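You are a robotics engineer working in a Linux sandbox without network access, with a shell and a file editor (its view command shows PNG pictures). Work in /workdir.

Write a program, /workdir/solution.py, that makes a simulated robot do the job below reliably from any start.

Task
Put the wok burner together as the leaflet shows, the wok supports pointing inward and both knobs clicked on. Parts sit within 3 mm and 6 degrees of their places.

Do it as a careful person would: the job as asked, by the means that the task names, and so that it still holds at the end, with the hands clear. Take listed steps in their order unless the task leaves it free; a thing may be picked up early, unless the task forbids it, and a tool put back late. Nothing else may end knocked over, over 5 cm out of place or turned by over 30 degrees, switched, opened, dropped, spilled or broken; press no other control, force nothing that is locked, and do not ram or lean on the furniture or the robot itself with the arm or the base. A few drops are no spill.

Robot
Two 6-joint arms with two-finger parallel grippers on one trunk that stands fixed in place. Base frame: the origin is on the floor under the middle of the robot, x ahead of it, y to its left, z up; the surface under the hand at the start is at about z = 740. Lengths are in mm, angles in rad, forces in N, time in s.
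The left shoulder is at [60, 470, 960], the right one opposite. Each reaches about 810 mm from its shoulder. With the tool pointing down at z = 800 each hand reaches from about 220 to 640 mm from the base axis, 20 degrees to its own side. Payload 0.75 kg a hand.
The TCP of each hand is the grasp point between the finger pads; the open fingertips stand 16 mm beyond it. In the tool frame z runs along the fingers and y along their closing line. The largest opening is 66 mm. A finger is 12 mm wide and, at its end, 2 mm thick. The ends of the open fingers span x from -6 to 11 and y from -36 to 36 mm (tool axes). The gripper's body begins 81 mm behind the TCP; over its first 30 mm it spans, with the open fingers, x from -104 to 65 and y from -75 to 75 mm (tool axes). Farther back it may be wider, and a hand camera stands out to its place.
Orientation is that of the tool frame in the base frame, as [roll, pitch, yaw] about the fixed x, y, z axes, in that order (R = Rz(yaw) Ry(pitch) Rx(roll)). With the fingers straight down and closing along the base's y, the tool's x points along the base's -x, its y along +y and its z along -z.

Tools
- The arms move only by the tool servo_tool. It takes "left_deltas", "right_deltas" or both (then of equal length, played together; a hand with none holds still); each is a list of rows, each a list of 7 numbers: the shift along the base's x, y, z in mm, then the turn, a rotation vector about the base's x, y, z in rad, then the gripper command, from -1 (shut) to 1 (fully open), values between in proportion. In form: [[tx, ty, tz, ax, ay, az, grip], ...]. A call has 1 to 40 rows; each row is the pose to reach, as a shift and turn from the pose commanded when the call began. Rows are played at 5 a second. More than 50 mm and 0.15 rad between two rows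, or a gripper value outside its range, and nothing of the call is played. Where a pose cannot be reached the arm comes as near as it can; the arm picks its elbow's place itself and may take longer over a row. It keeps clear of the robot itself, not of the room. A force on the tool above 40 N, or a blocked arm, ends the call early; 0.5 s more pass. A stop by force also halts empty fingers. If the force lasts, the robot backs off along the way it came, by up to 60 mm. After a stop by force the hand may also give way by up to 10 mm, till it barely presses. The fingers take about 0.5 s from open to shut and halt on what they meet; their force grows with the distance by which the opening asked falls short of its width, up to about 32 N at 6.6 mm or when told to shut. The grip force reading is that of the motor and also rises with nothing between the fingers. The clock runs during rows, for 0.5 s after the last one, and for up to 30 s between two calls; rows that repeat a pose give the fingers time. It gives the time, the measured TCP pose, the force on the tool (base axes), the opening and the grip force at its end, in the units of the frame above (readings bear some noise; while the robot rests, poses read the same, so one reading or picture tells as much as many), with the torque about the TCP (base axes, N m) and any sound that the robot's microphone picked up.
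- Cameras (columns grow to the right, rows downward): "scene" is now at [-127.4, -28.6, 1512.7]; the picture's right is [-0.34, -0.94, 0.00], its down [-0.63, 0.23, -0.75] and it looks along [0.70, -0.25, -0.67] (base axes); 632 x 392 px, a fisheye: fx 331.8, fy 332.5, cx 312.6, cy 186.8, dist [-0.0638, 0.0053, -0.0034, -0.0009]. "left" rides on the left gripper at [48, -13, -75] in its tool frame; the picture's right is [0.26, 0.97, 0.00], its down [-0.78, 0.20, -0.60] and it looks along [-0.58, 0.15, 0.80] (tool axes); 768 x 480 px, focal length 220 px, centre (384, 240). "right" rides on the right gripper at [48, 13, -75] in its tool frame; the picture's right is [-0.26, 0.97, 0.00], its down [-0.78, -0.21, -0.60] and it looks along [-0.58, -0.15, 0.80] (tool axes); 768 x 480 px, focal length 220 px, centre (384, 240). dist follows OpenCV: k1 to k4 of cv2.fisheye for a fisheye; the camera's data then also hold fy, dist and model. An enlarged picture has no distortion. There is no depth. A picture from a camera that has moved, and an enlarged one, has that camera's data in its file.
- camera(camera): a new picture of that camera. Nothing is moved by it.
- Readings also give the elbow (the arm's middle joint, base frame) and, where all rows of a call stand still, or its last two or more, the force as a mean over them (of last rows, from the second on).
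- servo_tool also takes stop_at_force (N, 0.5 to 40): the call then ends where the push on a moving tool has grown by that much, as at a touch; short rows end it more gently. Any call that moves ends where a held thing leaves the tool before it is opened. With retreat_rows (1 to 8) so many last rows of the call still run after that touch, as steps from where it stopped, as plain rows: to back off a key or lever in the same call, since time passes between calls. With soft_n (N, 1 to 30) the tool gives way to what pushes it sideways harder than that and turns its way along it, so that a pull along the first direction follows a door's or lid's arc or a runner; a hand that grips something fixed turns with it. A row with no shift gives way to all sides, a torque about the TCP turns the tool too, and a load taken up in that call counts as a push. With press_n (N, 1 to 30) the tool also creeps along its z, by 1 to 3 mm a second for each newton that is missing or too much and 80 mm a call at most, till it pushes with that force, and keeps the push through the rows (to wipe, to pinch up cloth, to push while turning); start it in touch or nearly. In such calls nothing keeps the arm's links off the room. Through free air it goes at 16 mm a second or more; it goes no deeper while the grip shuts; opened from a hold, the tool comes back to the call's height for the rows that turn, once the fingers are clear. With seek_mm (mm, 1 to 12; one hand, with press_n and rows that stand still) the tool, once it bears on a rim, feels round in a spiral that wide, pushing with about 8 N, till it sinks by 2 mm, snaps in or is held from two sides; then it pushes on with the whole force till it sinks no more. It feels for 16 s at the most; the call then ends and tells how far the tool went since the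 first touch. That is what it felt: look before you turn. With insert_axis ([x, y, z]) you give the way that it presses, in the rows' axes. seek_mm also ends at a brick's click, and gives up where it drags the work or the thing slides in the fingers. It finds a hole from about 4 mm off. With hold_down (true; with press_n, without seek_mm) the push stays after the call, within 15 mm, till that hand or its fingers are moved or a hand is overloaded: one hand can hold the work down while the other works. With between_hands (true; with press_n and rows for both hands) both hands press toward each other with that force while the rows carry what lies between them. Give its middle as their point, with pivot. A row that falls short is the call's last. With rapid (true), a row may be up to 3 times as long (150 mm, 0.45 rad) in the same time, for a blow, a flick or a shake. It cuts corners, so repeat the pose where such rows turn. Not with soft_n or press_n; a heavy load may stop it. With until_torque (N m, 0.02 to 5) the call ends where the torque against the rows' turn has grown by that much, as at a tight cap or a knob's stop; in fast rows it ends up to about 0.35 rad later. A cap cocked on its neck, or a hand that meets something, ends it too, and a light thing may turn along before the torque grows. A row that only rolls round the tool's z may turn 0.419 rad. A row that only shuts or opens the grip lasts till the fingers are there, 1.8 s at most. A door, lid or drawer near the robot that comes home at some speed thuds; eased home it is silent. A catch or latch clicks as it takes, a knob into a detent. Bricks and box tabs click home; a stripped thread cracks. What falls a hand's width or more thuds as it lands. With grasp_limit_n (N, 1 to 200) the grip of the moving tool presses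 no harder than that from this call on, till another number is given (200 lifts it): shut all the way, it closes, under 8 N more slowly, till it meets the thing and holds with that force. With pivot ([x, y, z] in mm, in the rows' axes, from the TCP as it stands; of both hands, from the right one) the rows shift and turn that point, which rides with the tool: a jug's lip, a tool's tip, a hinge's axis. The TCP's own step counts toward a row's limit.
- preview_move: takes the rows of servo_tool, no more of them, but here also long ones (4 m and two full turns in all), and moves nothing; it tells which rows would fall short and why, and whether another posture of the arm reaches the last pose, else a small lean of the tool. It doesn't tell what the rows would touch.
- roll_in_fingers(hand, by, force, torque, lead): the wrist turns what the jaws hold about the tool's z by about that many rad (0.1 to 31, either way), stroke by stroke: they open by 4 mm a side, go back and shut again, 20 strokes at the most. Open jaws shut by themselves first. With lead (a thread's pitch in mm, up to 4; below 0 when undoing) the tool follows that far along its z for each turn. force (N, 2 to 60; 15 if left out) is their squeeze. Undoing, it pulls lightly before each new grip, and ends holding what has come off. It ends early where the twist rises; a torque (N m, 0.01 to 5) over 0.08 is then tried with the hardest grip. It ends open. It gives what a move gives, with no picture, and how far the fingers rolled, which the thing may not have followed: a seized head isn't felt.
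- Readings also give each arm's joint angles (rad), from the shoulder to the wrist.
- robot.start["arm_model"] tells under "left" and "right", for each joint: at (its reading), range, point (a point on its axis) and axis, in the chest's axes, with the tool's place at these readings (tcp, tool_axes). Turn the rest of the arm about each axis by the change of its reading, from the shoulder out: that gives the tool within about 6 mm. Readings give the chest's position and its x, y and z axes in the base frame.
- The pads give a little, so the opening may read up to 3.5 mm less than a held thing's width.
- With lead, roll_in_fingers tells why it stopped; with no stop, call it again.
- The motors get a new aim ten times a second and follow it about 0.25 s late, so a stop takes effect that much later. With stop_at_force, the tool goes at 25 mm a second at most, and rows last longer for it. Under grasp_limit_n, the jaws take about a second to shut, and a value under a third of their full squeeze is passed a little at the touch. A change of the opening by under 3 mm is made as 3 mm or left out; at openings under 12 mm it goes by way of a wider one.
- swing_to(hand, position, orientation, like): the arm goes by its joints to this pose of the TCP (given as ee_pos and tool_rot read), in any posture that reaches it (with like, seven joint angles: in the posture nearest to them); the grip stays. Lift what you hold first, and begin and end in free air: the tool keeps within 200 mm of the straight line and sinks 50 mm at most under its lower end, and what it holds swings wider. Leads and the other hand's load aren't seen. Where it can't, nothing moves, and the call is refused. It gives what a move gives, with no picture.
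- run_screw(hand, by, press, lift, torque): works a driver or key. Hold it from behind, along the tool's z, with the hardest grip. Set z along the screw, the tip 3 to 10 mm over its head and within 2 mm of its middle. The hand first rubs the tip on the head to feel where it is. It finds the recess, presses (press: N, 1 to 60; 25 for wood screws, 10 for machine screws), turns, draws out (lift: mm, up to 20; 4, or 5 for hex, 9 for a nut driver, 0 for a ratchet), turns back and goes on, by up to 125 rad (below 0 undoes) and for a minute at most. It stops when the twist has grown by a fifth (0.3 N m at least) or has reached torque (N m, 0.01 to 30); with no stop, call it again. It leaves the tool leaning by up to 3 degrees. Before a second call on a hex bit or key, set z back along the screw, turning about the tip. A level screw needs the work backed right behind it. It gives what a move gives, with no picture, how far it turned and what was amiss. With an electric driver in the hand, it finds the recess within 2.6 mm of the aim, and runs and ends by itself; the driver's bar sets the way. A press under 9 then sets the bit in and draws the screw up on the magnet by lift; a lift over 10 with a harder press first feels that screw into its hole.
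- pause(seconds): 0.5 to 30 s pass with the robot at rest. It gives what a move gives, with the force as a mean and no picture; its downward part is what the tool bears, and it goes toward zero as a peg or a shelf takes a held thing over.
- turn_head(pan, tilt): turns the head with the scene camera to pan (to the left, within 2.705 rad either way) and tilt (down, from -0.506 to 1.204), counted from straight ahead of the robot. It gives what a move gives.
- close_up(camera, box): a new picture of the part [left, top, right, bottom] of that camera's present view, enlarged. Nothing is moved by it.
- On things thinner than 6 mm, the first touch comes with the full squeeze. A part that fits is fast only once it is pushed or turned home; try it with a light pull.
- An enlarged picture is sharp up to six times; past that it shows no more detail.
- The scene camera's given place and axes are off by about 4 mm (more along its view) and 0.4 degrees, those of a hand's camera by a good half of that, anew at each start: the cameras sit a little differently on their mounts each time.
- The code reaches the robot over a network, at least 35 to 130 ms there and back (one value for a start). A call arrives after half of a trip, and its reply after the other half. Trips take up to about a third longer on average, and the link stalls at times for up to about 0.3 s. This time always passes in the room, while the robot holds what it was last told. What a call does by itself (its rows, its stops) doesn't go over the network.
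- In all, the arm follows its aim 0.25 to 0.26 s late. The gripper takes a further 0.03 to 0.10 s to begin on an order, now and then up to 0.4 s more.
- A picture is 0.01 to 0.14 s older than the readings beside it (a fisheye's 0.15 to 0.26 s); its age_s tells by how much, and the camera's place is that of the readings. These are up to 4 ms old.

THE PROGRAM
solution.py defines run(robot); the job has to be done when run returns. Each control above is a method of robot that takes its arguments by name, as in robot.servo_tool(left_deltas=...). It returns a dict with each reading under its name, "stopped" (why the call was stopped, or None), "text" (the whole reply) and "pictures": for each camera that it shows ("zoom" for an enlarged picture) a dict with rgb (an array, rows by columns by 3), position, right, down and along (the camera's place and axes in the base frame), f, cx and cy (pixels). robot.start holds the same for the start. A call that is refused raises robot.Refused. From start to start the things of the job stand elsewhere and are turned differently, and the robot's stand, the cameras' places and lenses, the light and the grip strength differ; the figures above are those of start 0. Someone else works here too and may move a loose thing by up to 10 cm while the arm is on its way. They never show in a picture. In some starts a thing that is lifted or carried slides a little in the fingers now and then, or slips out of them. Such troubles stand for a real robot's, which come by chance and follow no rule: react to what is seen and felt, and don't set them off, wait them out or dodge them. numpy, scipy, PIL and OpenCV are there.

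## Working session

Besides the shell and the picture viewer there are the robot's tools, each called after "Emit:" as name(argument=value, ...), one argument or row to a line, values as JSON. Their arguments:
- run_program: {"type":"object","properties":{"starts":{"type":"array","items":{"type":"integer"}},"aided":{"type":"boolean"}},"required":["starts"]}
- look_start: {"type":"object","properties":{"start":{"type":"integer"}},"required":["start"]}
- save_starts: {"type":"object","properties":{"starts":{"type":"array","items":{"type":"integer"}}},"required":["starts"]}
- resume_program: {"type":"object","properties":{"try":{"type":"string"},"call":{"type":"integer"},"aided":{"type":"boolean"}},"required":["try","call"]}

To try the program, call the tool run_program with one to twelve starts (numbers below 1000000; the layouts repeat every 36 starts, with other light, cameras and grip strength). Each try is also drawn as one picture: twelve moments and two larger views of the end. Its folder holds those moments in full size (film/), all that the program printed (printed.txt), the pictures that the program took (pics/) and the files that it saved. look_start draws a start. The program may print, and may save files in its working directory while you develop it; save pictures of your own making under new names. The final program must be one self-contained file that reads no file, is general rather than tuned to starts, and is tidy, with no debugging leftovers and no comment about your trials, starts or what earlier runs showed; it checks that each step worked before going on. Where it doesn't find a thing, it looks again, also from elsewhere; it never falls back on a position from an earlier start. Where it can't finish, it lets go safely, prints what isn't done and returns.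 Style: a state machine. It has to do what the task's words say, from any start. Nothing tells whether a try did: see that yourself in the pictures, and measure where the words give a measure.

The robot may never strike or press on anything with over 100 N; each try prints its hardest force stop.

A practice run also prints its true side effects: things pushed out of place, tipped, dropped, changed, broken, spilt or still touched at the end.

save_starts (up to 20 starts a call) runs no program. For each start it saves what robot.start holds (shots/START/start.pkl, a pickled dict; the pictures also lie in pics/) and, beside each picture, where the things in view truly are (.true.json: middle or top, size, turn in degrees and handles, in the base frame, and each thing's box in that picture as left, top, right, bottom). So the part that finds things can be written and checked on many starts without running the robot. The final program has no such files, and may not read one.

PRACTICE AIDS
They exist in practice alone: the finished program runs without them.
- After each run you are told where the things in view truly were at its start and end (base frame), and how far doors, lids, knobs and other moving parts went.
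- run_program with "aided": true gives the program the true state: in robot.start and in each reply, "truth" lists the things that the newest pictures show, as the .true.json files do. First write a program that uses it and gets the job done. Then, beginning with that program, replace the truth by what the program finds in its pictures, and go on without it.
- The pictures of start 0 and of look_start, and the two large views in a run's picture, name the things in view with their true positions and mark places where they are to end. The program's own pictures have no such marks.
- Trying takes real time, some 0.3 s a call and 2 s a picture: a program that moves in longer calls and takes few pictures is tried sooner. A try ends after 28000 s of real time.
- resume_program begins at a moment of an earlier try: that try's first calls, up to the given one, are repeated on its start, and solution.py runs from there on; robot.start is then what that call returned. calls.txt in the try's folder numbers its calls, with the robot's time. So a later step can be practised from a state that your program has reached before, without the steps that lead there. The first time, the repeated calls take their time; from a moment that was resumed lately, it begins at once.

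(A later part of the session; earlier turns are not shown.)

```bash
cd /workdir && ls && cat build.sh && wc -l src/*.py && ls runs | tail -20
```

```text
__pycache__
an1.py
an10.py
an11.py
an12.py
an13.py
an14.py
an15.py
an16.py
an17.py
an18.py
an19.py
an2.py
an20.py
an21.py
an22.py
an23.py
an24.py
an25.py
an26.py
an27.py
an28.py
an29.py
an3.py
an30.py
an31.py
an32.py
an33.py
an4.py
an5.py
an6.py
an7.py
an8.py
an9.py
armerr.pkl
build.sh
cal.pkl
chk.py
cmp.py
dev.py
devhooks.py
ed.py
exp.py
exp2.py
exp3.py
exp4.py
exp5.py
exp6.py
exp7.py
exp_photo.py
final_035.py
final_040.py
fing.py
fing2.py
fitlib.py
frame0.py
frame1.py
frame2.py
head.txt
i_task_old.py
lib0.py
miss.py
mont.py
obs6.pkl
odd.sh
parts1.py
pics
runs
shots
solution.py
src
src_034
src_036
src_040
start0
sub.py
t1.py
t1.txt
t10.py
t11.py
t12.py
t13.py
t14.py
t15.py
t2.py
t2.txt
t2a.txt
t2b.txt
t3.txt
t4.py
t40.py
t41.py
t42.py
t43.py
t44.py
t45.py
t46.py
t47.py
t48.py
t49.py
t5.py
t50.py
t51.py
t52.py
t52a.txt
t52b.txt
t53.py
t5a.txt
t5b.txt
t6.py
t7.py
t8.py
t9.py
tr.sh
truthscene.py
v
x_body.py
#!/bin/bash
# build.sh dev [extra files] | final
cd /workdir
if [ "$1" = final ]; then cat src/[a-y]_*.py | grep -v '# dev$' > solution.py
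else shift; cat src/[a-y]_*.py devhooks.py "$@" > solution.py; fi
python3 -m py_compile solution.py && wc -l solution.py
    85 src/a_geom.py
   122 src/b_shape.py
   260 src/c_vision.py
   187 src/d_parts.py
   292 src/e_arm.py
   141 src/f_eyes.py
   356 src/g_plan.py
   220 src/h_scene.py
   738 src/i_task.py
  2401 total
040_start376
040_start383
040_start387
040_start388
040_start390
041_start1001
041_start1006
041_start1011
041_start1016
041_start1021
041_start1026
041_start32
041_start33
041_start34
041_start35
042_start1001
042_start2002
042_start2003
042_start2004
042_start2005
```

```bash
cd /workdir && diff -r src_040 src | head -700
```

```text
diff -r src_040/d_parts.py src/d_parts.py
171a172,175
>     def tilt(self):
>         return angle_between(self.pose[:3, 2], UP)
> 
>     @property
173c177
<         return self.pose[2, 2] > 0.98
---
>         return self.tilt < 3 * DEG
diff -r src_040/g_plan.py src/g_plan.py
7a8
> FINGERTIP = np.array([4.0, 0.0, 16.0])
152c153
<     swivel: float = 0.0           # or the angle through which it is pushed round where it stands
---
>     stroke: np.ndarray = None     # or the motion, in its own frame, through which it is pushed on the table
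233c234,261
<             plans.append(Plan(float(costs.min()), G[costs.argmin()], arm, part, swivel=angle))
---
>             plans.append(Plan(float(costs.min()), G[costs.argmin()], arm, part, stroke=upright(0, 0, 0, angle)))
>     return easiest(plans)
> 
> 
> def shove_plan(arms, part, frame, relief, whole):
>     """A push of the shut fingers that slides a part toward more room and nearer to an arm.
> 
>     The relief is without the part, and the whole one is with it."""
>     outline, plans = apply(part.pose, part.kind.shape.edges[:, :3]), []
>     ways = spin(HEADINGS[::3], 2)[..., 0]
>     heading, lean, gap = grid(HEADINGS[::2], LEANS[::3], (8, 16, 28)).T
>     for way in ways:
>         end, local = part.middle + 50 * way, (outline - part.middle) @ np.c_[way, np.cross(UP, way)]
>         blocked = relief.headroom(np.array([outline + length * way for length in (10, 30, 50)]))[0].min() < -1
>         if blocked or way[0] < 0 and apply(inv(frame.pose), end)[0] < TABLE_EDGE + 50:
>             continue
>         around = np.array([(*end[:2], TABLE) + radius * ways for radius in (30, 50, 70, 90)]).reshape(-1, 1, 3)
>         far = min(norm((end - arm.chain.shoulder)[:2]) for arm in arms)
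>         after = 40 * np.mean(relief.headroom(around)[0] < -1) + 15 * ramp(far, 520, 720) + 10 * ramp(end[0], 300, 220)
>         hidden = 6 * np.maximum(spin(heading, 2)[..., 0] @ way, 0)        # by the fingers, from the camera
>         tips = (*part.middle[:2], TABLE + 8) + np.outer(local[np.abs(local[:, 1]) < 12, 0].min() - gap, way)
>         tools = pose(turn=tool_turn(heading, lean))
>         tools[:, :3, 3] = tips - tools[:, :3, :3] @ FINGERTIP
>         for arm in arms:
>             ends = [toil(arm, tools, whole, 0), *(toil(arm, shifted(tools, s * way), relief, 0) for s in (30, 60))]
>             costs = np.max(ends, 0) + lean ** 2 + gap / 8 + hidden + after
>             plans.append(Plan(float(costs.min()), inv(part.pose) @ tools[costs.argmin()], arm, part,
>                               stroke=pose(60 * way @ part.pose[:3, :3])))
diff -r src_040/h_scene.py src/h_scene.py
36a37,59
> def prop_up(view, sighting, screens):
>     """A poor sighting of a large part, or a clearly better one in which it lies askew on other things."""
>     quality, thing = sighting
>     kind, rough, sightings = thing.kind, [], []
>     if quality > 0.8 or kind.radius < 50:
>         return sighting
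>     for tilt, axis, lift in itertools.product((8, 17, 26), spin(HEADINGS[::6], 2)[..., 0], (0, RAIL_TOP)):
>         T = twist(thing.middle, 0, axis * tilt * DEG) @ thing.pose
>         rough.append(scan(view, kind.shape, [shifted(T, UP * (TABLE + lift - kind.heights(T)[0]))], 40, 4))
>     for T, _ in sorted(rough, key=lambda found: -found[1])[:10]:
>         other = Thing(kind, T)
>         match = fit(view, [other.body], other.middle, spread(6, 8, 5, 5), (8, 4, 2.5, 1.5), screens)
>         other.pose = match.motion @ T
>         sight, gap = other.middle - view.eye, kind.heights(other.pose)[0] - TABLE
>         if gap < 12:                      # the table tells its distance better than its size does
>             other.pose = shifted(other.pose, -sight * gap / sight[2])
>         sightings.append(Sighting(match.quality, other))
>     best = best_of(sightings)
>     trace("  prop up", kind.name, quality, best.quality, best.thing.middle, best.thing.tilt / DEG, kind.heights(best.thing.pose)[0] - TABLE)  # dev
>     show("prop", view, [best.thing.body], screens)  # dev
>     return best if best.quality > max(quality + 0.1, 0.55) else sighting
> 
> 
57a81,84
>     @property
>     def lacking(self):
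>         return [kind for kind in STEPS if self.missing(kind)]
> 
128,130c155,157
<         for y in (-330, 330, 0):
<             corners = list(itertools.product((-222, 400), (y - 220, y + 220), (0, 50)))
<             view = self.picture(apply(self.frame.pose, corners))
---
>         views = [self.picture(apply(self.frame.pose, grid((-222, 400), (y - 220, y + 220), (0, 50))))
>                  for y in (-330, 330, 0)]
>         for view in views:
136a164,168
>         if self.fallen and not self.fallen.issuperset(self.lacking):      # what falls may knock others over
>             self.fallen.update(self.lacking)
>             for view in views:
>                 self.take_stock(view)
>                 show("survey", view, [thing.body for thing in self.parts + [self.frame]])  # dev
143a176,186
>         def likeliest(sightings):
>             return max(sightings, key=lambda sighting: sighting.quality + 0.05 * sighting.thing.stands)
> 
>         def however_it_lies(sighting):
>             kind = sighting.thing.kind
>             return prop_up(view, sighting, screens) if kind in self.fallen and self.missing(kind) else sighting
> 
>         def identify(kind, place):
>             rests, span = kind.rests if kind in self.fallen else kind.rests[:1], 55 if kind is HEAD else 15
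>             return however_it_lies(likeliest(recognise(view, kind, place, span, [rest], screens) for rest in rests))
> 
150a194
>                 screens.append(part.body)
153,154c197,199
<         view.screen([*in_front, *self.screens()])
<         places = apply(self.frame.pose, [(x, y, 0) for x in range(-140, 400, 120) for y in range(-480, 481, 120)])
---
>         screens = [*in_front, *self.screens()]
>         view.screen(screens)
>         places = apply(self.frame.pose, grid(range(-140, 400, 120), range(-480, 481, 120), [0]))
157c202
<             if self.missing(kind):
---
>             if self.missing(kind) and len(places):
160,161c205
<                 if rough:
<                     note(best_of(settle(view, kind, T, [*in_front, *self.screens()]) for T, _ in rough))
---
>                 note(likeliest(however_it_lies(settle(view, kind, T, screens)) for T, _ in rough))
175,178c219
<                 screens = [*in_front, *self.screens()]
<                 sightings = [recognise(view, kind, places[peak], 55 if kind is HEAD else 15, [rest], screens)
<                              for kind in kinds for rest in kind.rests[:None if kind in self.fallen else 1]]
<                 note(max(sightings, key=lambda sighting: sighting.quality + 0.05 * sighting.thing.stands))
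---
>                 note(likeliest(identify(kind, places[peak]) for kind in kinds))
diff -r src_040/i_task.py src/i_task.py
9d8
< FINGERTIP = np.array([4.0, 0.0, 16.0])
159c158
<         return unit(UP - tool[:3, 1] * tool[2, 1]) if self.kind.slant else UP
---
>         return unit(UP - tool[:3, 1] * tool[2, 1]) if self.kind.slant or not self.part.stands else UP
271c270
<             if not any(self.scene.missing(kind) for kind in STEPS):
---
>             if not self.scene.lacking:
288c287
<         return self.choose if self.scene.unchanged() else self.survey
---
>         return self.choose if self.scene.unchanged() and not self.scene.lacking else self.survey
297,299c296,298
<         loose = self.scene.loose(kind)
<         fallen = [part for part in loose if not part.stands]
<         plan = easiest(righting_plan(self.arms, part, self.scene.frame, self.relief(part)) for part in fallen[:1])
---
>         loose, frame = self.scene.loose(kind), self.scene.frame
>         fallen = [part for part in loose if kind.tumbles and part.tilt > 11 * DEG]
>         plan = easiest(righting_plan(self.arms, part, frame, self.relief(part)) for part in fallen[:1])
303c302,304
<             plan = easiest(self.seating_plans(kind, [part for part in loose if part.stands]))
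---
>             plan = easiest(self.seating_plans(kind, [part for part in loose if part.tilt < 42 * DEG]))
>         if np.isinf(plan.cost):
>             plan = easiest(shove_plan(self.arms, part, frame, self.relief(part), self.relief()) for part in loose)
309c310
<         trace("==", kind.name, plan.arm.side, plan.part.pose[:2, 3], "seat", plan.seat, "spot", None if plan.spot is None else plan.spot[:2, 3], "lean", math.degrees(angle_between(-plan.grasp[:3, 2], UP)), "cost", plan.cost, plan.part.kind.name, "swivel", plan.swivel / DEG, "height", apply(plan.grasp, PINCH)[2], "heading", yaw_of(plan.part.pose @ plan.grasp @ np.diag([-1, 1, -1, 1])) / DEG)  # dev
---
>         trace("==", kind.name, plan.arm.side, plan.part.pose[:2, 3], "seat", plan.seat, "spot", None if plan.spot is None else plan.spot[:2, 3], "lean", math.degrees(angle_between(-plan.grasp[:3, 2], UP)), "cost", plan.cost, plan.part.kind.name, "stroke", None if plan.stroke is None else plan.part.pose[:3, :3] @ plan.stroke[:3, 3], "height", apply(plan.grasp, PINCH)[2], "heading", yaw_of(plan.part.pose @ plan.grasp @ np.diag([-1, 1, -1, 1])) / DEG)  # dev
317c318
<         arm.opening = 0.0 if self.plan.swivel else openings(kind)[0]
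---
>         arm.opening = openings(kind)[0] if self.plan.stroke is None else 0.0
320c321
<         looseness = spread(3.5, 0.2, 0.1, 5) if part.stands else spread(4, 1, 3, 10)
---
>         looseness = spread(3.5, 0.2, 0.1, 5) if part.stands else spread(4, 2.5, 3, 10)
324a326,327
>             if kind in self.scene.fallen:
>                 other = prop_up(view, best_of([same, other]), screens)
326,327c329,330
<             differs = turned_from(kind, believed, other.thing.pose) > 12 * DEG
<             if differs and other.quality > max(0.55, same.quality + 0.04):
---
>             margin = 0.04 if turned_from(kind, believed, other.thing.pose) > 12 * DEG else 0.15
>             if other.quality > max(0.55, same.quality + margin):
366c369
<         return self.swivel if self.plan.swivel else self.grip
---
>         return self.grip if self.plan.stroke is None else self.shove
368,371c371,374
<     def swivel(self):
<         """Pushes a support round on the table. How far it has followed is then looked at."""
<         arm, part = self.arm, self.part
<         poses = [part.pose @ upright(0, 0, 0, yaw) for yaw in np.linspace(0, self.plan.swivel, 12)]
---
>     def shove(self):
>         """Pushes the part along, or round, on the table. How far it has followed is then looked at."""
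>         arm, part, stroke = self.arm, self.part, self.plan.stroke
>         poses = [part.pose @ pose(stroke[:3, 3] * share, rot(rotvec(stroke) * share)) for share in np.linspace(0, 1, 12)]
```

```bash
cd /workdir && cat src/i_task.py | cut -c1-200 | sed -n 1,420p
```

```text
# ---------------------------------------------------------------- the job

EASY = 4.5                                  # a plan that costs less needs no second grip
HARD = 10.0                                 # a part that has slipped is not put on at a greater cost
PATIENCE = 12                               # so many setbacks in a row, and the job is given up
FIXED = spread(0.05, 0.05, 0.02, 0.02)


def seats_of(kind, frame, head=None):
    """Where the parts of a kind belong, in order of their numbers."""
    if head is None:
        head = frame @ upright(0, 0, RAIL_TOP + 3, math.pi / 2)
    if kind is LARGE_CAP:
        return [head @ pose(UP * PIN_FOOT)]
    if kind is SMALL_CAP:
        return [head @ upright(0, 0, PIN_FOOT, k * math.pi / 3) @ pose((PIN_CIRCLE, 0, 0)) for k in range(6)]
    if kind is SUPPORT:
        corner = upright(POST, POST, PEG_FOOT, math.pi / 4)
        return [frame @ upright(0, 0, 0, k * math.pi / 2) @ corner for k in range(4)]
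    if kind in KNOBS:
        return [frame @ pose((STEM_X, STEM_Y if kind is RED_KNOB else -STEM_Y, KNOB_FOOT))]
    return [head if kind is HEAD else frame @ pose(UP * RAIL_TOP)]


def misfit(kind, seat, T):
    """How a part at T misses its seat: aside (mm), above (mm), by tilt and by turn (rad)."""
    D = inv(seat) @ T
    turn = wrap(yaw_of(D), 2 * math.pi / kind.turns) if kind.turns else 0.0
    return norm(D[:2, 3]), D[2, 3], angle_between(D[:3, 2], UP), abs(turn)


def aligned(kind, seat, T):
    """The seat, turned as nearly like T as the part's symmetry allows."""
    yaw = yaw_of(inv(seat) @ T)
    return seat @ upright(0, 0, 0, yaw - (wrap(yaw, 2 * math.pi / kind.turns) if kind.turns else 0.0))


def turned_from(kind, A, B):
    """By what angle a part at B is turned from one at A, as far as its symmetry lets that be seen."""
    return max(misfit(kind, A, B)[2:])


class Builder:
    """The state machine: each state is a method that returns the next one."""

    def __init__(self, robot):
        self.robot = robot
        self.arms = [Arm(robot, side) for side in SIDES]
        self.cameras = {arm: HandCamera(arm) for arm in self.arms}
        self.scene = Scene(robot)
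        self.plan = None
        self.grasp = None                 # the tool's pose in the frame of the part that it holds
        self.misses = 0                   # how often the part in hand has failed to go on
        self.setbacks = 0                 # since a part last went on
        self.reviews = 0

    # ------------------------------------------------------------ shorthands

    @property
    def arm(self):
        return self.plan.arm

    @property
    def camera(self):
        return self.cameras[self.plan.arm]

    @property
    def part(self):
        return self.plan.part

    @property
    def kind(self):
        return self.plan.part.kind

    @property
    def held(self):
        """Where the part is that is being put on."""
        return self.part.pose if self.grasp is None else self.arm.tool @ inv(self.grasp)

    @property
    def seat(self):
        """The pose at which that part is to end."""
        return aligned(self.kind, self.seats(self.kind)[self.plan.seat], self.held)

    @property
    def height(self):
        """How far it is above that."""
        return misfit(self.kind, self.seat, self.held)[1]

    def seats(self, kind):
        heads = self.scene.seated(HEAD) if kind in CAPS else []
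        return seats_of(kind, self.scene.frame.pose, *(head.pose for head in heads))

    def free_seats(self, kind):
        taken = {part.seat for part in self.scene.seated(kind)}
        return {number: seat for number, seat in enumerate(self.seats(kind)) if number not in taken}

    def relief(self, without=None, added=()):
        return Relief([thing for thing in (*self.scene.things, *added) if thing is not without])

    def screens(self, thing, *without):
        """What may hide part of a thing."""
        return [other.body for other in (self.scene.frame, *self.scene.parts) if other not in (thing, *without)
                and norm(other.middle - thing.middle) < other.kind.radius + thing.kind.radius + 60]

    def seating_plans(self, kind, parts):
        """The best direct plan for the seat that is hardest to reach and, if that is hard, plans with a second grip."""
        seats, reliefs = self.free_seats(kind), {part: self.relief(part) for part in parts}
        direct = sorted((plan for part in parts for plan in direct_plans(self.arms, part, seats, reliefs[part])),
                        key=lambda plan: -plan.cost)
        bests = {plan.seat: plan for plan in direct}.values()
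        easy = [plan for plan in bests if plan.cost < EASY]
        if easy:
            return [max(easy, key=lambda plan: plan.cost)]
        relays = [relay_plan(self.arms, part, seats, self.scene.frame, reliefs[part]) for part in parts]
        plans = [*bests, *(dataclasses.replace(plan, cost=plan.cost + 2 + self.setbacks) for plan in relays)]
        if kind is SUPPORT and easiest(plans).cost > HARD:
            swivels = (swivel_plan(self.arms, part, reliefs[part]) for part in parts)
            plans += [plan for plan in swivels
                      if plan.cost < least_taking_cost(self.arms, kind, plan.part.pose, reliefs[plan.part])]
        return plans

    def rescue_plans(self):
        """Plans to bring out the parts that the ring and the supports would wall in."""
        walls, frame = [Thing(kind, seat) for kind in (RING, SUPPORT) for seat in self.seats(kind)], self.scene.frame
        for part in self.scene.loose():
            if part.kind in SNUG and part.stands and norm(part.middle - frame.middle) < 300:
                now, later = (least_taking_cost(self.arms, part.kind, part.pose, self.relief(part, added))
                              for added in ([], walls))
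                if later > now + 7:
                    yield relay_plan(self.arms, part, self.free_seats(part.kind), frame, self.relief(part))

    # ------------------------------------------------------------ motions

    def travel(self, arm, goal):
        for other in self.arms:
            if other is not arm:
                self.park(other)
        points = gripper_points(max(arm.opening, arm.gap))
        if self.grasp is None:
            up, across = route(arm, goal, self.relief(), points)
            arm.follow(up + across, 36.0)
            return
        points = np.vstack([points, apply(inv(self.grasp), self.kind.shape.edges[::4, :3])])
        for leg in route(arm, goal, self.relief(self.part), points):      # a load may keep the arm from rising
            arm.follow(leg, 26.0)

    def park(self, arm):
        if not arm.parked:
            up, across = route(arm, arm.home, self.relief(), gripper_points(arm.gap))
            arm.follow(up + across)
            arm.swing_home()

    def way_out(self, tool):
        """The direction from a grip back along the surface that is gripped."""
        return unit(UP - tool[:3, 1] * tool[2, 1]) if self.kind.slant or not self.part.stands else UP

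    def vantage(self, height):
        """The pose so high over the grip; or a higher one, if something would hide the part from there."""
        part, goal = self.part, self.part.pose @ self.plan.grasp
        points = apply(part.pose, part.kind.shape.edges[:, :3])
        points = points[points[:, 2] >= np.median(points[:, 2])]
        tools, costs = [shifted(goal, self.way_out(goal) * (height + rise)) for rise in range(0, 49, 8)], []
        for k, tool in enumerate(tools):
            eye = (tool @ self.camera.mount)[:3, 3]
            hits = [shape.first_hit(apply(inv(T), eye), apply(inv(T), points)) for shape, T in self.screens(part)]
            costs.append(max(np.any(np.less(hits, 1), 0).mean(), 0.3) + 0.04 * k)
        if np.argmin(costs): trace("vantage", height, np.array(costs) * 100)  # dev
        return tools[np.argmin(costs)]

    def let_go(self):
        arm, self.grasp = self.arm, None
        arm.bear(0.0)
        with contextlib.suppress(Blocked):
            arm.ease()
        arm.fingers(max(openings(self.kind)[1], arm.gap + 7))
        arm.glide(shifted(arm.tool, self.way_out(arm.tool) * HOVER))

    # ------------------------------------------------------------ checks

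    def pinches(self):
        """Whether the fingers are about as far apart as the part is wide."""
        return max(self.kind.width - 7, 0.7) < self.arm.gap < self.kind.width + 4

    def check_hold(self, view):
        """Measures anew how the part lies in the fingers; false if it is no longer there."""
        screens = [thing.body for thing in self.scene.things if thing.seat is not None or thing is self.scene.frame]
        grasp, quality = self.camera.measure(view, self.kind, self.grasp, screens)
        change = self.grasp @ inv(grasp)  # dev
        trace("  hold", quality, "gap", self.arm.gap, change[:3, 3], np.degrees(rotvec(change)))  # dev
        if quality > 0.4:
            self.grasp = grasp
        show("hold", view, [(self.kind.shape, self.held)] + ([t.body for t in self.scene.seated(HEAD)] if self.kind in CAPS else [self.scene.frame.body]), [self.camera.fingers] + screens)  # dev
        return self.pinches()

    def look_at_assembly(self, view, span=0.0):
        """Brings the arm's errors, and the head's pose if caps go on, up to date."""
        camera, frame = self.camera, self.scene.frame
        held, quality = [(self.kind.shape, self.held)], 0.0
        if self.kind is RING:             # it hides most of the frame
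            crown, caps = Thing(LARGE_CAP, self.seats(LARGE_CAP)[0]), self.scene.seated(SMALL_CAP)
            quality = camera.locate(view, crown, spread(0.7, 0.4, 0.3, 1), held, span, riders=caps)
            trace("  crown", quality, (crown.pose - self.seats(LARGE_CAP)[0])[:3, 3])  # dev
        quality = max(quality, camera.locate(view, frame, FIXED, self.screens(frame, self.part) + held, span))
        if self.kind in CAPS:
            head = self.scene.seated(HEAD)[0]
            yaws = np.arange(-28, 29, 4) * DEG if span else (0,)
            trace("  frame", quality)  # dev
            quality = camera.locate(view, head, spread(0.4, 0.2, 0.4, 4), self.screens(head, self.part, frame) + held,
                                    min(span, 3), yaws)
            for cap in self.scene.seated(LARGE_CAP) + self.scene.seated(SMALL_CAP):
                cap.pose = self.seats(cap.kind)[cap.seat]
            trace("  head", (inv(frame.pose) @ head.pose)[:3, 3], np.degrees(rotvec(inv(frame.pose) @ head.pose)))  # dev
        trace("  assembly", quality, self.arm.errors * 1e3, self.arm.offset)  # dev
        return quality

    def sight(self):
        """Looks at the held part and its seat in one picture; false if the part is gone."""
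        kind = self.kind
        view = self.camera.take(np.vstack([Thing(kind, self.held).bounds(8), Thing(kind, self.seat).bounds(20)]))
        if not self.look_at_assembly(view):
            self.look_at_assembly(self.camera.take(), 12)
        return self.check_hold(view)

    # ------------------------------------------------------------ states: finding things

    def begin(self):
        for arm in self.arms:
            arm.swing_home()
        for pan, tilt in ((-0.1, 0.88), (0.25, 0.8), (-0.45, 0.8)):
            self.robot.turn_head(pan=pan, tilt=tilt)
            if self.scene.find_frame():
                self.scene.survey()
                return self.calibrate
        return self.finish

    def calibrate(self):
        """Each hand looks at the frame from two sides, to learn how its readings err."""
        frame = self.scene.frame
        for arm, camera in self.cameras.items():
            away = frame.middle - arm.chain.shoulder
            heading, far = math.atan2(away[1], away[0]), norm(away[:2])
            arm.doubt, arm.opening, sightings = np.diag(MISREADING ** 2), 66.0, 0
            for swerve in (-0.4, 0.4, 0.0):
                place = arm.chain.shoulder + spin(heading, 2)[:, 0] * min(far - 90, 590)
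                self.travel(arm, pose((*place[:2], TABLE + 190), tool_turn(heading + swerve, 15 * DEG)))
                if swerve < 0:
                    camera.adjust(frame.middle)
                view = camera.take()
                camera.locate(view, frame, FIXED, self.screens(frame), 48, np.arange(-9, 10, 3) * DEG)
                quality = camera.locate(view, frame, FIXED, self.screens(frame))
                trace("calibrate", arm.side, quality, arm.errors * 1e3, arm.offset, (camera.mount - camera.given)[:3, 3])  # dev
                show("calibrate", view, [frame.body], [camera.fingers])  # dev
                sightings += quality > 0
                if sightings == 2:
                    break
        return self.look_around

    def survey(self):
        for arm in self.arms:
            self.park(arm)
        self.scene.survey()
        return self.calibrate if 4 <= self.setbacks < 6 else self.look_around

    def look_around(self):
        """Looks with the hands' cameras for the parts that the scene camera has not shown."""
        for (x, y), arm in itertools.product(((300, 300), (540, 380), (480, 100), (200, 80)), self.arms):
            if not self.scene.lacking:
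                break
            place = np.array([x, math.copysign(y, arm.chain.shoulder[1]), TABLE + 230])
            heading = 0.6 * math.atan2(place[1] - arm.chain.shoulder[1], x - arm.chain.shoulder[0])
            self.travel(arm, pose(place, tool_turn(heading, -5 * DEG)))
            camera = self.cameras[arm]
            view = camera.take()
            camera.locate(view, self.scene.frame, FIXED, self.screens(self.scene.frame), 12)
            self.scene.take_stock(view, [camera.fingers])
            trace("look around", arm.side, place, [k.name for k in STEPS if self.scene.missing(k)])  # dev
            show("around", view, [thing.body for thing in self.scene.parts + [self.scene.frame]], [camera.fingers])  # dev
        return self.choose

    def take_stock(self):
        """With the hands out of the way, makes sure that nothing has been moved."""
        for arm in self.arms:
            self.park(arm)
        return self.choose if self.scene.unchanged() and not self.scene.lacking else self.survey

    def choose(self):
        """Plans the next step of the leaflet."""
        kind = next((kind for kind in STEPS if self.free_seats(kind)), None)
        if kind is None:
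            return self.review
        if self.setbacks > PATIENCE:
            return self.finish
        loose, frame = self.scene.loose(kind), self.scene.frame
        fallen = [part for part in loose if kind.tumbles and part.tilt > 11 * DEG]
        plan = easiest(righting_plan(self.arms, part, frame, self.relief(part)) for part in fallen[:1])
        if np.isinf(plan.cost) and kind in (RING, SUPPORT) and self.setbacks < 4:
            plan = easiest(self.rescue_plans())
        if np.isinf(plan.cost):
            plan = easiest(self.seating_plans(kind, [part for part in loose if part.tilt < 42 * DEG]))
        if np.isinf(plan.cost):
            plan = easiest(shove_plan(self.arms, part, frame, self.relief(part), self.relief()) for part in loose)
        if np.isinf(plan.cost):
            trace("NO PLAN", kind.name)  # dev
            self.setbacks += 3
            return self.survey
        self.plan = plan
        trace("==", kind.name, plan.arm.side, plan.part.pose[:2, 3], "seat", plan.seat, "spot", None if plan.spot is None else plan.spot[:2, 3], "lean", math.degrees(angle_between(-plan.grasp[:3, 2], 
        return self.approach

    # ------------------------------------------------------------ states: fetching a part

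    def approach(self):
        """Brings the hand over the part, and makes sure that the part lies as it was believed to."""
        arm, camera, part, kind = self.arm, self.camera, self.part, self.kind
        arm.opening = openings(kind)[0] if self.plan.stroke is None else 0.0
        self.travel(arm, self.vantage(HOVER))
        view, believed = camera.take(part.bounds(28)), part.pose
        looseness = spread(3.5, 0.2, 0.1, 5) if part.stands else spread(4, 2.5, 3, 10)
        if kind.tumbles and kind.heights(believed)[0] < TABLE + 5:
            screens, covariance = [camera.fingers, *self.screens(part)], spread(5, 3, 1.5, 5)
            same = settle(view, kind, scan(view, kind.shape, [believed], 20, 2.5)[0], screens, covariance)
            other = recognise(view, kind, part.middle, 20, kind.rests, screens, covariance)
            if kind in self.scene.fallen:
                other = prop_up(view, best_of([same, other]), screens)
            trace("recognise", same.quality, other.quality, other.thing.pose[2, :3], turned_from(kind, believed, other.thing.pose) / DEG)  # dev
            margin = 0.04 if turned_from(kind, believed, other.thing.pose) > 12 * DEG else 0.15
            if other.quality > max(0.55, same.quality + margin):
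                show("other", view, [other.thing.body], [camera.fingers])  # dev
                part.pose = other.thing.pose
                self.setbacks += 0.5
                return self.choose
        quality = camera.locate(view, part, looseness, self.screens(part), 20, (-0.12, 0, 0.12) if kind.turns else (0,),
                                0.4 if kind.shape.faint else 0.5)
        trace("look", quality, (part.pose - believed)[:3, 3], (arm.tool - part.pose @ self.plan.grasp)[:3, 3], arm.errors * 1e3, arm.offset)  # dev
        show("look", view, [part.body], [camera.fingers])  # dev
        if not quality:
            return self.lose_part
        if self.plan.cost > HARD and norm((part.pose - believed)[:3, 3]) > 2 and self.setbacks < 6:
            self.setbacks += 0.5
            return self.choose            # a hard grip is planned anew for where the part really is
        return self.descend

    def descend(self):
        """Comes down to just above the part, looks again, and goes on till the fingers are round it."""
        arm, camera, part = self.arm, self.camera, self.part
        goal = part.pose @ self.plan.grasp
        arm.glide(self.vantage(min(part.kind.heights(part.pose)[1] + 22 - goal[2, 3], HOVER)))
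        view = camera.take(part.bounds(8))
        before = part.pose  # dev
        looseness = spread(0.3, 0.2, 0.1, 0.5) if part.stands else spread(0.5, 0.5, 1, 2)
        quality = camera.locate(view, part, looseness, self.screens(part))
        trace("look", quality, (part.pose - before)[:3, 3], (arm.tool - part.pose @ self.plan.grasp)[:3, 3], arm.errors * 1e3, arm.offset)  # dev
        show("look", view, [part.body], [camera.fingers])  # dev
        if not quality:
            arm.glide(shifted(arm.tool, UP * 20))
            return self.lose_part
        goal = part.pose @ self.plan.grasp
        arm.glide(shifted(goal, self.way_out(goal) * 2))
        for _ in range(3):
            if norm(apply(arm.tool, PINCH) - apply(goal, PINCH)) < (1.8 if part.stands else 1.2):
                break
            arm.nudge(goal, free=True)
        trace("at grasp", (inv(goal) @ arm.tool)[:3, 3])  # dev
        if norm(apply(arm.tool, PINCH) - apply(goal, PINCH)) > 6:
            raise Blocked("not round the part")
        return self.grip if self.plan.stroke is None else self.shove

    def shove(self):
        """Pushes the part along, or round, on the table. How far it has followed is then looked at."""
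        arm, part, stroke = self.arm, self.part, self.plan.stroke
        poses = [part.pose @ pose(stroke[:3, 3] * share, rot(rotvec(stroke) * share)) for share in np.linspace(0, 1, 12)]
        arm.follow([arm.solve(T @ self.plan.grasp) for T in poses[1:] + poses[-2:-1]], 6.0)
        part.pose = poses[-2]
        arm.glide(shifted(arm.tool, UP * HOVER))
        self.setbacks += 1
        return self.survey

    def grip(self):
        arm, part, kind = self.arm, self.part, self.kind
        self.grasp = self.plan.grasp
        arm.fingers(0)
        if not self.pinches():
            return self.drop_out
        self.grasp = inv(part.pose) @ arm.tool
        self.grasp = self.grasp @ pose((0, apply(inv(self.grasp), apply(self.plan.grasp, PINCH))[1], 0))
        if self.plan.seat is not None and max(misfit(kind, self.seat, self.held)[:2]) < 3.5:
            return self.true_up if kind is SMALL_CAP else self.centre
        arm.bear(kind.weight, apply(inv(self.grasp), UP * kind.height / 2))
        self.misses = 0
        for hand in self.arms:
            hand.heard = ""
        arm.glide(shifted(arm.tool, UP * 18), 6.0)
        if self.held[2, 3] < part.pose[2, 3] + 5:
            return self.give_back
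        arm.glide(shifted(arm.tool, UP * 14))
        if not self.check_hold(self.camera.take(Thing(kind, self.held).bounds(10))):
            return self.drop_out
        return self.carry if self.plan.seat is not None else self.set_down

    def give_back(self):
        """The arm cannot lift the part from here."""
        trace("GIVE BACK")  # dev
        self.arm.shunned.append(self.arm.joints)
        self.arm.nudge(shifted(self.part.pose, -UP * 2) @ self.grasp, 4.0)
        self.let_go()
        self.setbacks += 1
        return self.choose

    def drop_out(self):
        """The fingers do not hold the part."""
        trace("DROP OUT gap", self.arm.gap)  # dev
        if self.plan.seat is not None and self.grasp is not None and misfit(self.kind, self.seat, self.held)[0] < 8:
            return self.release           # it may have dropped into place
        self.let_go()
        return self.lose_part

    def lose_part(self):
```

```bash
cd /workdir && cat src/i_task.py | cut -c1-200 | sed -n 420,740p
```

```text
    def lose_part(self):
        """The part is not seen where it was believed to be. On its seat it is first looked at from elsewhere."""
        trace("LOST")  # dev
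        mounted = self.plan.seat is not None and misfit(self.kind, self.seat, self.held)[0] < 8
        if mounted or self.setbacks >= 1:
            self.arm.shunned.append(self.arm.solve(self.part.pose @ self.plan.grasp))
        self.setbacks += 1
        if mounted and self.setbacks < 4:
            self.part.pose = self.seat
            return self.revisit
        self.scene.parts.remove(self.part)
        self.scene.fallen.add(self.kind)
        return self.survey

    def put_aside(self):
        """Finds a place on the table for a part that will not go on as it is held."""
        kind, relief = self.kind, self.relief(self.part)
        spots = some_of(free_spots(self.scene.frame, relief, kind.radius + 20, kind.wall + 40), 80)
        meant = self.plan.grasp if self.part.stands else self.grasp
        cost, spot = unloading_spot(self.arm, kind, self.grasp, meant, spots, relief)
        trace("PUT ASIDE", cost, spot[:3, 3], spot[2, :3])  # dev
        if np.isinf(cost):
            return self.bring_back
        self.plan.seat, self.plan.spot, self.plan.landing = None, spot, upright(*spot[:2, 3], TABLE, yaw_of(spot))
        self.setbacks += 2
        return self.set_down

    def bring_back(self):
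        """Takes the part back to where it came from."""
        self.travel(self.arm, shifted(self.part.pose @ self.plan.grasp, UP * 30))
        self.arm.glide(shifted(self.arm.tool, -UP * (self.kind.heights(self.held)[0] - TABLE)), 6.0)
        self.let_go()
        self.setbacks += 2
        return self.take_stock

    def set_down(self):
        arm, kind, spot = self.arm, self.kind, self.plan.spot
        if not kind.turns and self.plan.landing is None:
            turned, cost = easiest_turn(arm, kind, spot, self.grasp, self.relief(self.part), 72)
            spot = turned if np.isfinite(cost) else spot
        self.travel(arm, shifted(spot, UP * 25) @ self.grasp)
        if not self.check_hold(self.camera.take(Thing(kind, self.held).bounds(10))):
            return self.drop_out
        arm.glide(shifted(spot, UP * 8) @ self.grasp, 8.0)
        arm.nudge(shifted(spot, UP * -3) @ self.grasp)
        trace("set down", (inv(spot) @ self.held)[:3, 3])  # dev
        self.part.pose = spot if self.plan.landing is None else self.plan.landing
        self.setbacks += 0.5
        self.let_go()
        return self.take_stock

    # ------------------------------------------------------------ states: putting it on

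    def carry(self):
        arm, kind = self.arm, self.kind
        seat, relief = self.seats(kind)[self.plan.seat], self.relief(self.part)
        target, cost = easiest_turn(arm, kind, seat, self.grasp, relief, kind.turns or 72)
        if cost > HARD and not self.has_slipped():
            target, cost = easiest_turn(arm, kind, seat, self.plan.grasp, relief, kind.turns or 72)
        trace("carry cost", cost)  # dev
        if np.isinf(cost) or cost > HARD and self.has_slipped():
            return self.put_aside
        self.travel(arm, shifted(target, UP * (kind.entry + 18)) @ self.grasp)
        view = self.camera.take()
        self.look_at_assembly(view, 12)
        show("wide", view, [self.scene.frame.body], [self.camera.fingers, (kind.shape, self.held)] + self.screens(self.scene.frame, self.part))  # dev
        return self.line_up

    def has_slipped(self):
        """Whether the part lies in the fingers much unlike it was meant to."""
        meant = self.plan.grasp
        slid = norm(apply(self.grasp, PINCH) - apply(meant, PINCH))
        return slid > 6 or angle_between(self.grasp[2, :3], meant[2, :3]) > 8 * DEG

    def line_up(self):
        """Brings the part right over its seat, by eye."""
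        arm, kind = self.arm, self.kind
        for _ in range(6):
            if not self.sight():
                return self.drop_out
            aside, height, tilt, turn = misfit(kind, self.seat, self.held)
            trace("line up", (inv(self.seat) @ self.held)[:3, 3], "tilt", tilt / DEG, "turn", turn / DEG)  # dev
            tool = self.seat @ self.grasp
            if self.has_slipped() and toil(arm, tool[None], self.relief(self.part), arm.gap + 5)[0] > HARD:
                return self.put_aside
            if aside < 1.7 and height < kind.entry + 7 and max(tilt, turn) < 2 * DEG:
                break
            arm.nudge(self.seat @ pose(UP * (kind.entry + 4)) @ self.grasp, 3.0, height > kind.entry + 1)
        if aside > 4 or height > kind.entry + 11:
            raise Blocked("not lined up")
        return self.enter if kind in SNUG else self.lower

    def aim_at(self, height):
        """Moves the part to a height over its seat; the more often it has missed, the farther round that."""
        spiral = 0.55 * math.sqrt(max(self.misses - 1, 0)) * spin(2.4 * self.misses, 2)[:, 0]
        self.arm.nudge(self.seat @ pose(spiral + UP * height) @ self.grasp)
        trace("lower", height, (inv(self.seat) @ self.held)[:3, 3])  # dev

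    def enter(self):
        """Sets a snug part on its peg and bears straight down, a little more each time, till it slips on."""
        self.aim_at(self.kind.entry - 3)
        for _ in range(5):
            if self.height < self.kind.entry - 5.5:
                return self.lower
            self.arm.push(-UP * 1.5, self.held[:3, 3], 3)
        return self.lower if self.height < self.kind.entry - 5 else self.check_depth

    def lower(self):
        """Lowers the part in short steps, so that it bears only lightly on whatever stops it."""
        entry, floor = self.kind.entry, 2.0 if self.kind in KNOBS else -3.0
        height, stalls = min(self.height, entry), 0
        while height > floor + 4.5 and stalls < 2:
            self.aim_at(max(height - (7 if height > entry - 10 else 12), floor))
            height, stalls = min(self.height, height), 0 if self.height < height - 2.5 else stalls + 1
        return self.check_depth

    def check_depth(self):
        """Looks whether the part has gone on; if not, lifts it to try again."""
        arm, kind = self.arm, self.kind
        if not self.sight():
            return self.drop_out
        aside, height, _, _ = misfit(kind, self.seat, self.held)
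        trace("lowered", (inv(self.seat) @ self.held)[:3, 3], "tilt", misfit(kind, self.seat, self.held)[2] / DEG)  # dev
        if height < kind.entry - 6.5 and aside < 4.5:
            return {SMALL_CAP: self.true_up, RING: self.centre, SUPPORT: self.centre}.get(kind, self.release)
        self.misses += 1
        arm.glide(shifted(arm.tool, UP * (kind.entry + 6 - height)), 4.0)
        if self.misses < 6:
            return self.line_up
        arm.shunned.append(arm.joints)
        return self.put_aside

    def drift(self, T):
        """The shift round the spigot that takes a small cap at T to its place in the frame."""
        place = min(seats_of(SMALL_CAP, self.scene.frame.pose), key=lambda seat: norm(seat[:3, 3] - T[:3, 3]))[:3, 3]
        along = unit(np.cross(UP, place - self.scene.frame.pose[:3, 3]))
        return along * (along @ (place - T[:3, 3]))

    def true_up(self):
        """The head turns easily on its spigot. The cap in hand serves as a handle to turn it back."""
        for excess in (0.4, 1.4, 2.4, 3.4):
            drift = max(self.drift(self.seat), self.drift(self.held), key=norm)
            if norm(drift) < 1.4:
                break
            self.arm.nudge(shifted(self.seat, self.drift(self.seat) + unit(drift) * excess) @ self.grasp)
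            self.sight()
            trace("true up", norm(drift), norm(self.drift(self.seat)), norm(self.drift(self.held)))  # dev
        return self.release

    def centre(self):
        """Moves a part that has play on its seat to the middle of that play."""
        for _ in range(4):
            aside, _, _, turn = misfit(self.kind, self.seat, self.held)
            if aside < (1.1 if self.kind is RING else 2.0) and turn < 1.2 * DEG:
                break
            self.arm.nudge(self.seat @ self.grasp)
            if not self.sight():
                return self.drop_out
            trace("centre", (inv(self.seat) @ self.held)[:3, 3], yaw_of(inv(self.seat) @ self.held) / DEG)  # dev
        return self.release

    def release(self):
        self.part.pose = self.seat
        self.plan.grasp = self.grasp
        self.let_go()
        return self.inspect

    def regrip_plan(self):
        """The easiest way to get at the part that has just been put on."""
        kind, part, relief = self.kind, self.part, self.relief(self.part)
        return easiest(Plan(*cheapest(kind, taking_costs(arm, kind, part.pose, relief)), arm, part, self.plan.seat)
                       for arm in self.arms)

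    def revisit(self):
        """Brings a hand over that part again."""
        self.plan = self.regrip_plan()
        self.arm.opening = openings(self.kind)[0]
        self.travel(self.arm, shifted(self.part.pose @ self.plan.grasp, UP * HOVER))
        self.look_at_assembly(self.camera.take(), 12)
        return self.inspect

    def inspect(self):
        """Makes sure that the part sits as it should."""
        part, camera = self.part, self.camera
        self.look_at_assembly(camera.take())
        view = camera.take(part.bounds(12))
        self.look_at_assembly(view)
        part.pose, screens = self.seat, [camera.fingers, *self.screens(part)]
        log_fit("placed", view, [part.body], screens, pivot=part.middle)  # dev
        match = fit(view, [part.body], part.middle, spread(1, 2, 1.5, 4), (4, 2.5, 1.2, 0.8), screens)
        if match.quality < 0.55:
            starts = [pose(UP * z) for z in np.arange(0, part.kind.entry + 4, 4)]
            other = search(view, [part.body], part.middle, spread(2, 2, 4, 4), starts, screens)
            match = other if other.quality > match.quality + 0.1 else match
        part.pose = match.motion @ part.pose
        aside, height, tilt, turn = misfit(part.kind, self.seat, part.pose)
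        trace("placed", match.quality, (inv(self.seat) @ part.pose)[:3, 3], np.degrees(rotvec(inv(self.seat) @ part.pose)))  # dev
        show("placed", view, [part.body], screens)  # dev
        if match.quality < 0.3:
            return self.lose_part
        level = tilt < max(4 * DEG, 2 / part.kind.radius)
        if aside < 2.7 and height < 5 and level and turn < (3 if self.setbacks < 6 else 5) * DEG:
            return self.press if part.kind in KNOBS and not self.snapped else self.check_head
        trace("NOT SEATED")  # dev
        self.setbacks += 2
        return self.approach if self.setbacks <= PATIENCE else self.finish

    def check_head(self):
        """If the last cap has left the head turned, it is taken hold of again."""
        last = self.kind is SMALL_CAP and len(self.free_seats(SMALL_CAP)) == 1
        if last and norm(self.drift(self.seat)) > 1.5 and self.setbacks < 3:
            plan = self.regrip_plan()
            trace("HEAD TURNED", norm(self.drift(self.seat)), plan.cost)  # dev
            if plan.cost < 2 * EASY:
                self.plan = plan
                self.setbacks += 1
                return self.approach
        return self.tick_off

    def press(self):
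        """Pushes a knob home with the shut fingers, harder and harder till it snaps."""
        arm, top = self.arm, apply(self.seat, UP * self.kind.height)
        arm.fingers(0)
        for _ in range(2):
            arm.nudge(shifted(arm.tool, top + UP * 5 - apply(arm.tool, FINGERTIP)), 4.0, free=True)
            arm.nudge(shifted(arm.tool, top + UP * 5 - apply(arm.tool, FINGERTIP)), free=True)
            arm.nudge(shifted(arm.tool, top - apply(arm.tool, FINGERTIP)))
            touching = arm.command
            for _ in range(10):
                if self.snapped or norm(arm.force) > 33:
                    break
                arm.push(-UP * (4 if norm(arm.force) < 25 else 2.5), top)
                trace("push", apply(arm.tool, FINGERTIP) - top, arm.force)  # dev
            arm.play([touching])
            arm.glide(shifted(arm.tool, UP * 35))
            if self.snapped:
                return self.tick_off
            self.look_at_assembly(self.camera.take())
        arm.shunned.append(arm.joints)
        self.setbacks += 3
        return self.revisit if self.setbacks <= PATIENCE else self.finish

    @property
    def snapped(self):
        return any(sound in arm.heard for arm in self.arms for sound in ("snap", "click"))

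    def tick_off(self):
        self.part.seat = self.plan.seat
        self.setbacks = 0
        return self.take_stock

    def review(self):
        """Looks at the finished burner. A support that has been brushed and turned is gone back to."""
        supports, self.reviews = self.scene.seated(SUPPORT), self.reviews + 1
        for part, angle in zip(supports, self.scene.twists(supports)):
            turn = misfit(SUPPORT, self.seats(SUPPORT)[part.seat], part.pose @ upright(0, 0, 0, angle))[3]
            if turn > 3.3 * DEG and self.reviews < 6:
                self.plan = dataclasses.replace(self.plan, part=part, seat=part.seat)
                part.seat = None
                return self.revisit
        return self.finish

    # ------------------------------------------------------------ states: trouble and the end

    def back_off(self):
        """After a move that was cut short: up and away, and then on with what was being done."""
        self.setbacks += 1
        if self.setbacks > PATIENCE + 7:
            return None
        for arm in self.arms:
            if arm.parked:
                arm.swing_home()          # a stop resets the commanded poses of both arms
        holding = self.grasp is not None and self.pinches()
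        if holding and self.setbacks > PATIENCE + 2:
            return self.abandon
        if holding and norm((self.held - self.part.pose)[:2, 3]) < 20:
            return self.give_back
        for arm in self.arms:
            if not arm.parked:
                arm.retreat()
        if holding:
            return self.carry if self.plan.seat is not None and self.setbacks < 5 else self.put_aside
        if self.grasp is not None:
            return self.drop_out
        if self.plan and self.part in self.scene.loose() and self.kind.heights(self.part.pose)[0] > TABLE + 10:
            return self.revisit if self.setbacks <= PATIENCE else self.finish
        return self.survey if self.scene.frame else self.finish

    def abandon(self):
        """Sets the part down on whatever is under it."""
        drop = self.relief(self.part).headroom(apply(self.held, self.kind.shape.edges[:, :3]))[0]
        with contextlib.suppress(Blocked):
            self.arm.glide(shifted(self.arm.tool, -UP * drop), 8.0)
        self.let_go()
        return self.finish

    def finish(self):
        for arm in self.arms:
            self.park(arm)
        return None

    def report(self):
        for kind in STEPS:
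            missing = kind.count - len(self.scene.seated(kind))
            if missing:
                print(f"not done: {missing} x {kind.name}")


def run(robot):
    builder = Builder(robot)
    state = builder.begin
    while state:
        try:
            state = state()
        except (Blocked, robot.Refused):
            trace("BLOCKED", state.__name__, str(__import__("sys").exc_info()[1]))  # dev
            state = builder.back_off
    builder.report()
    flush_logs()  # dev
```

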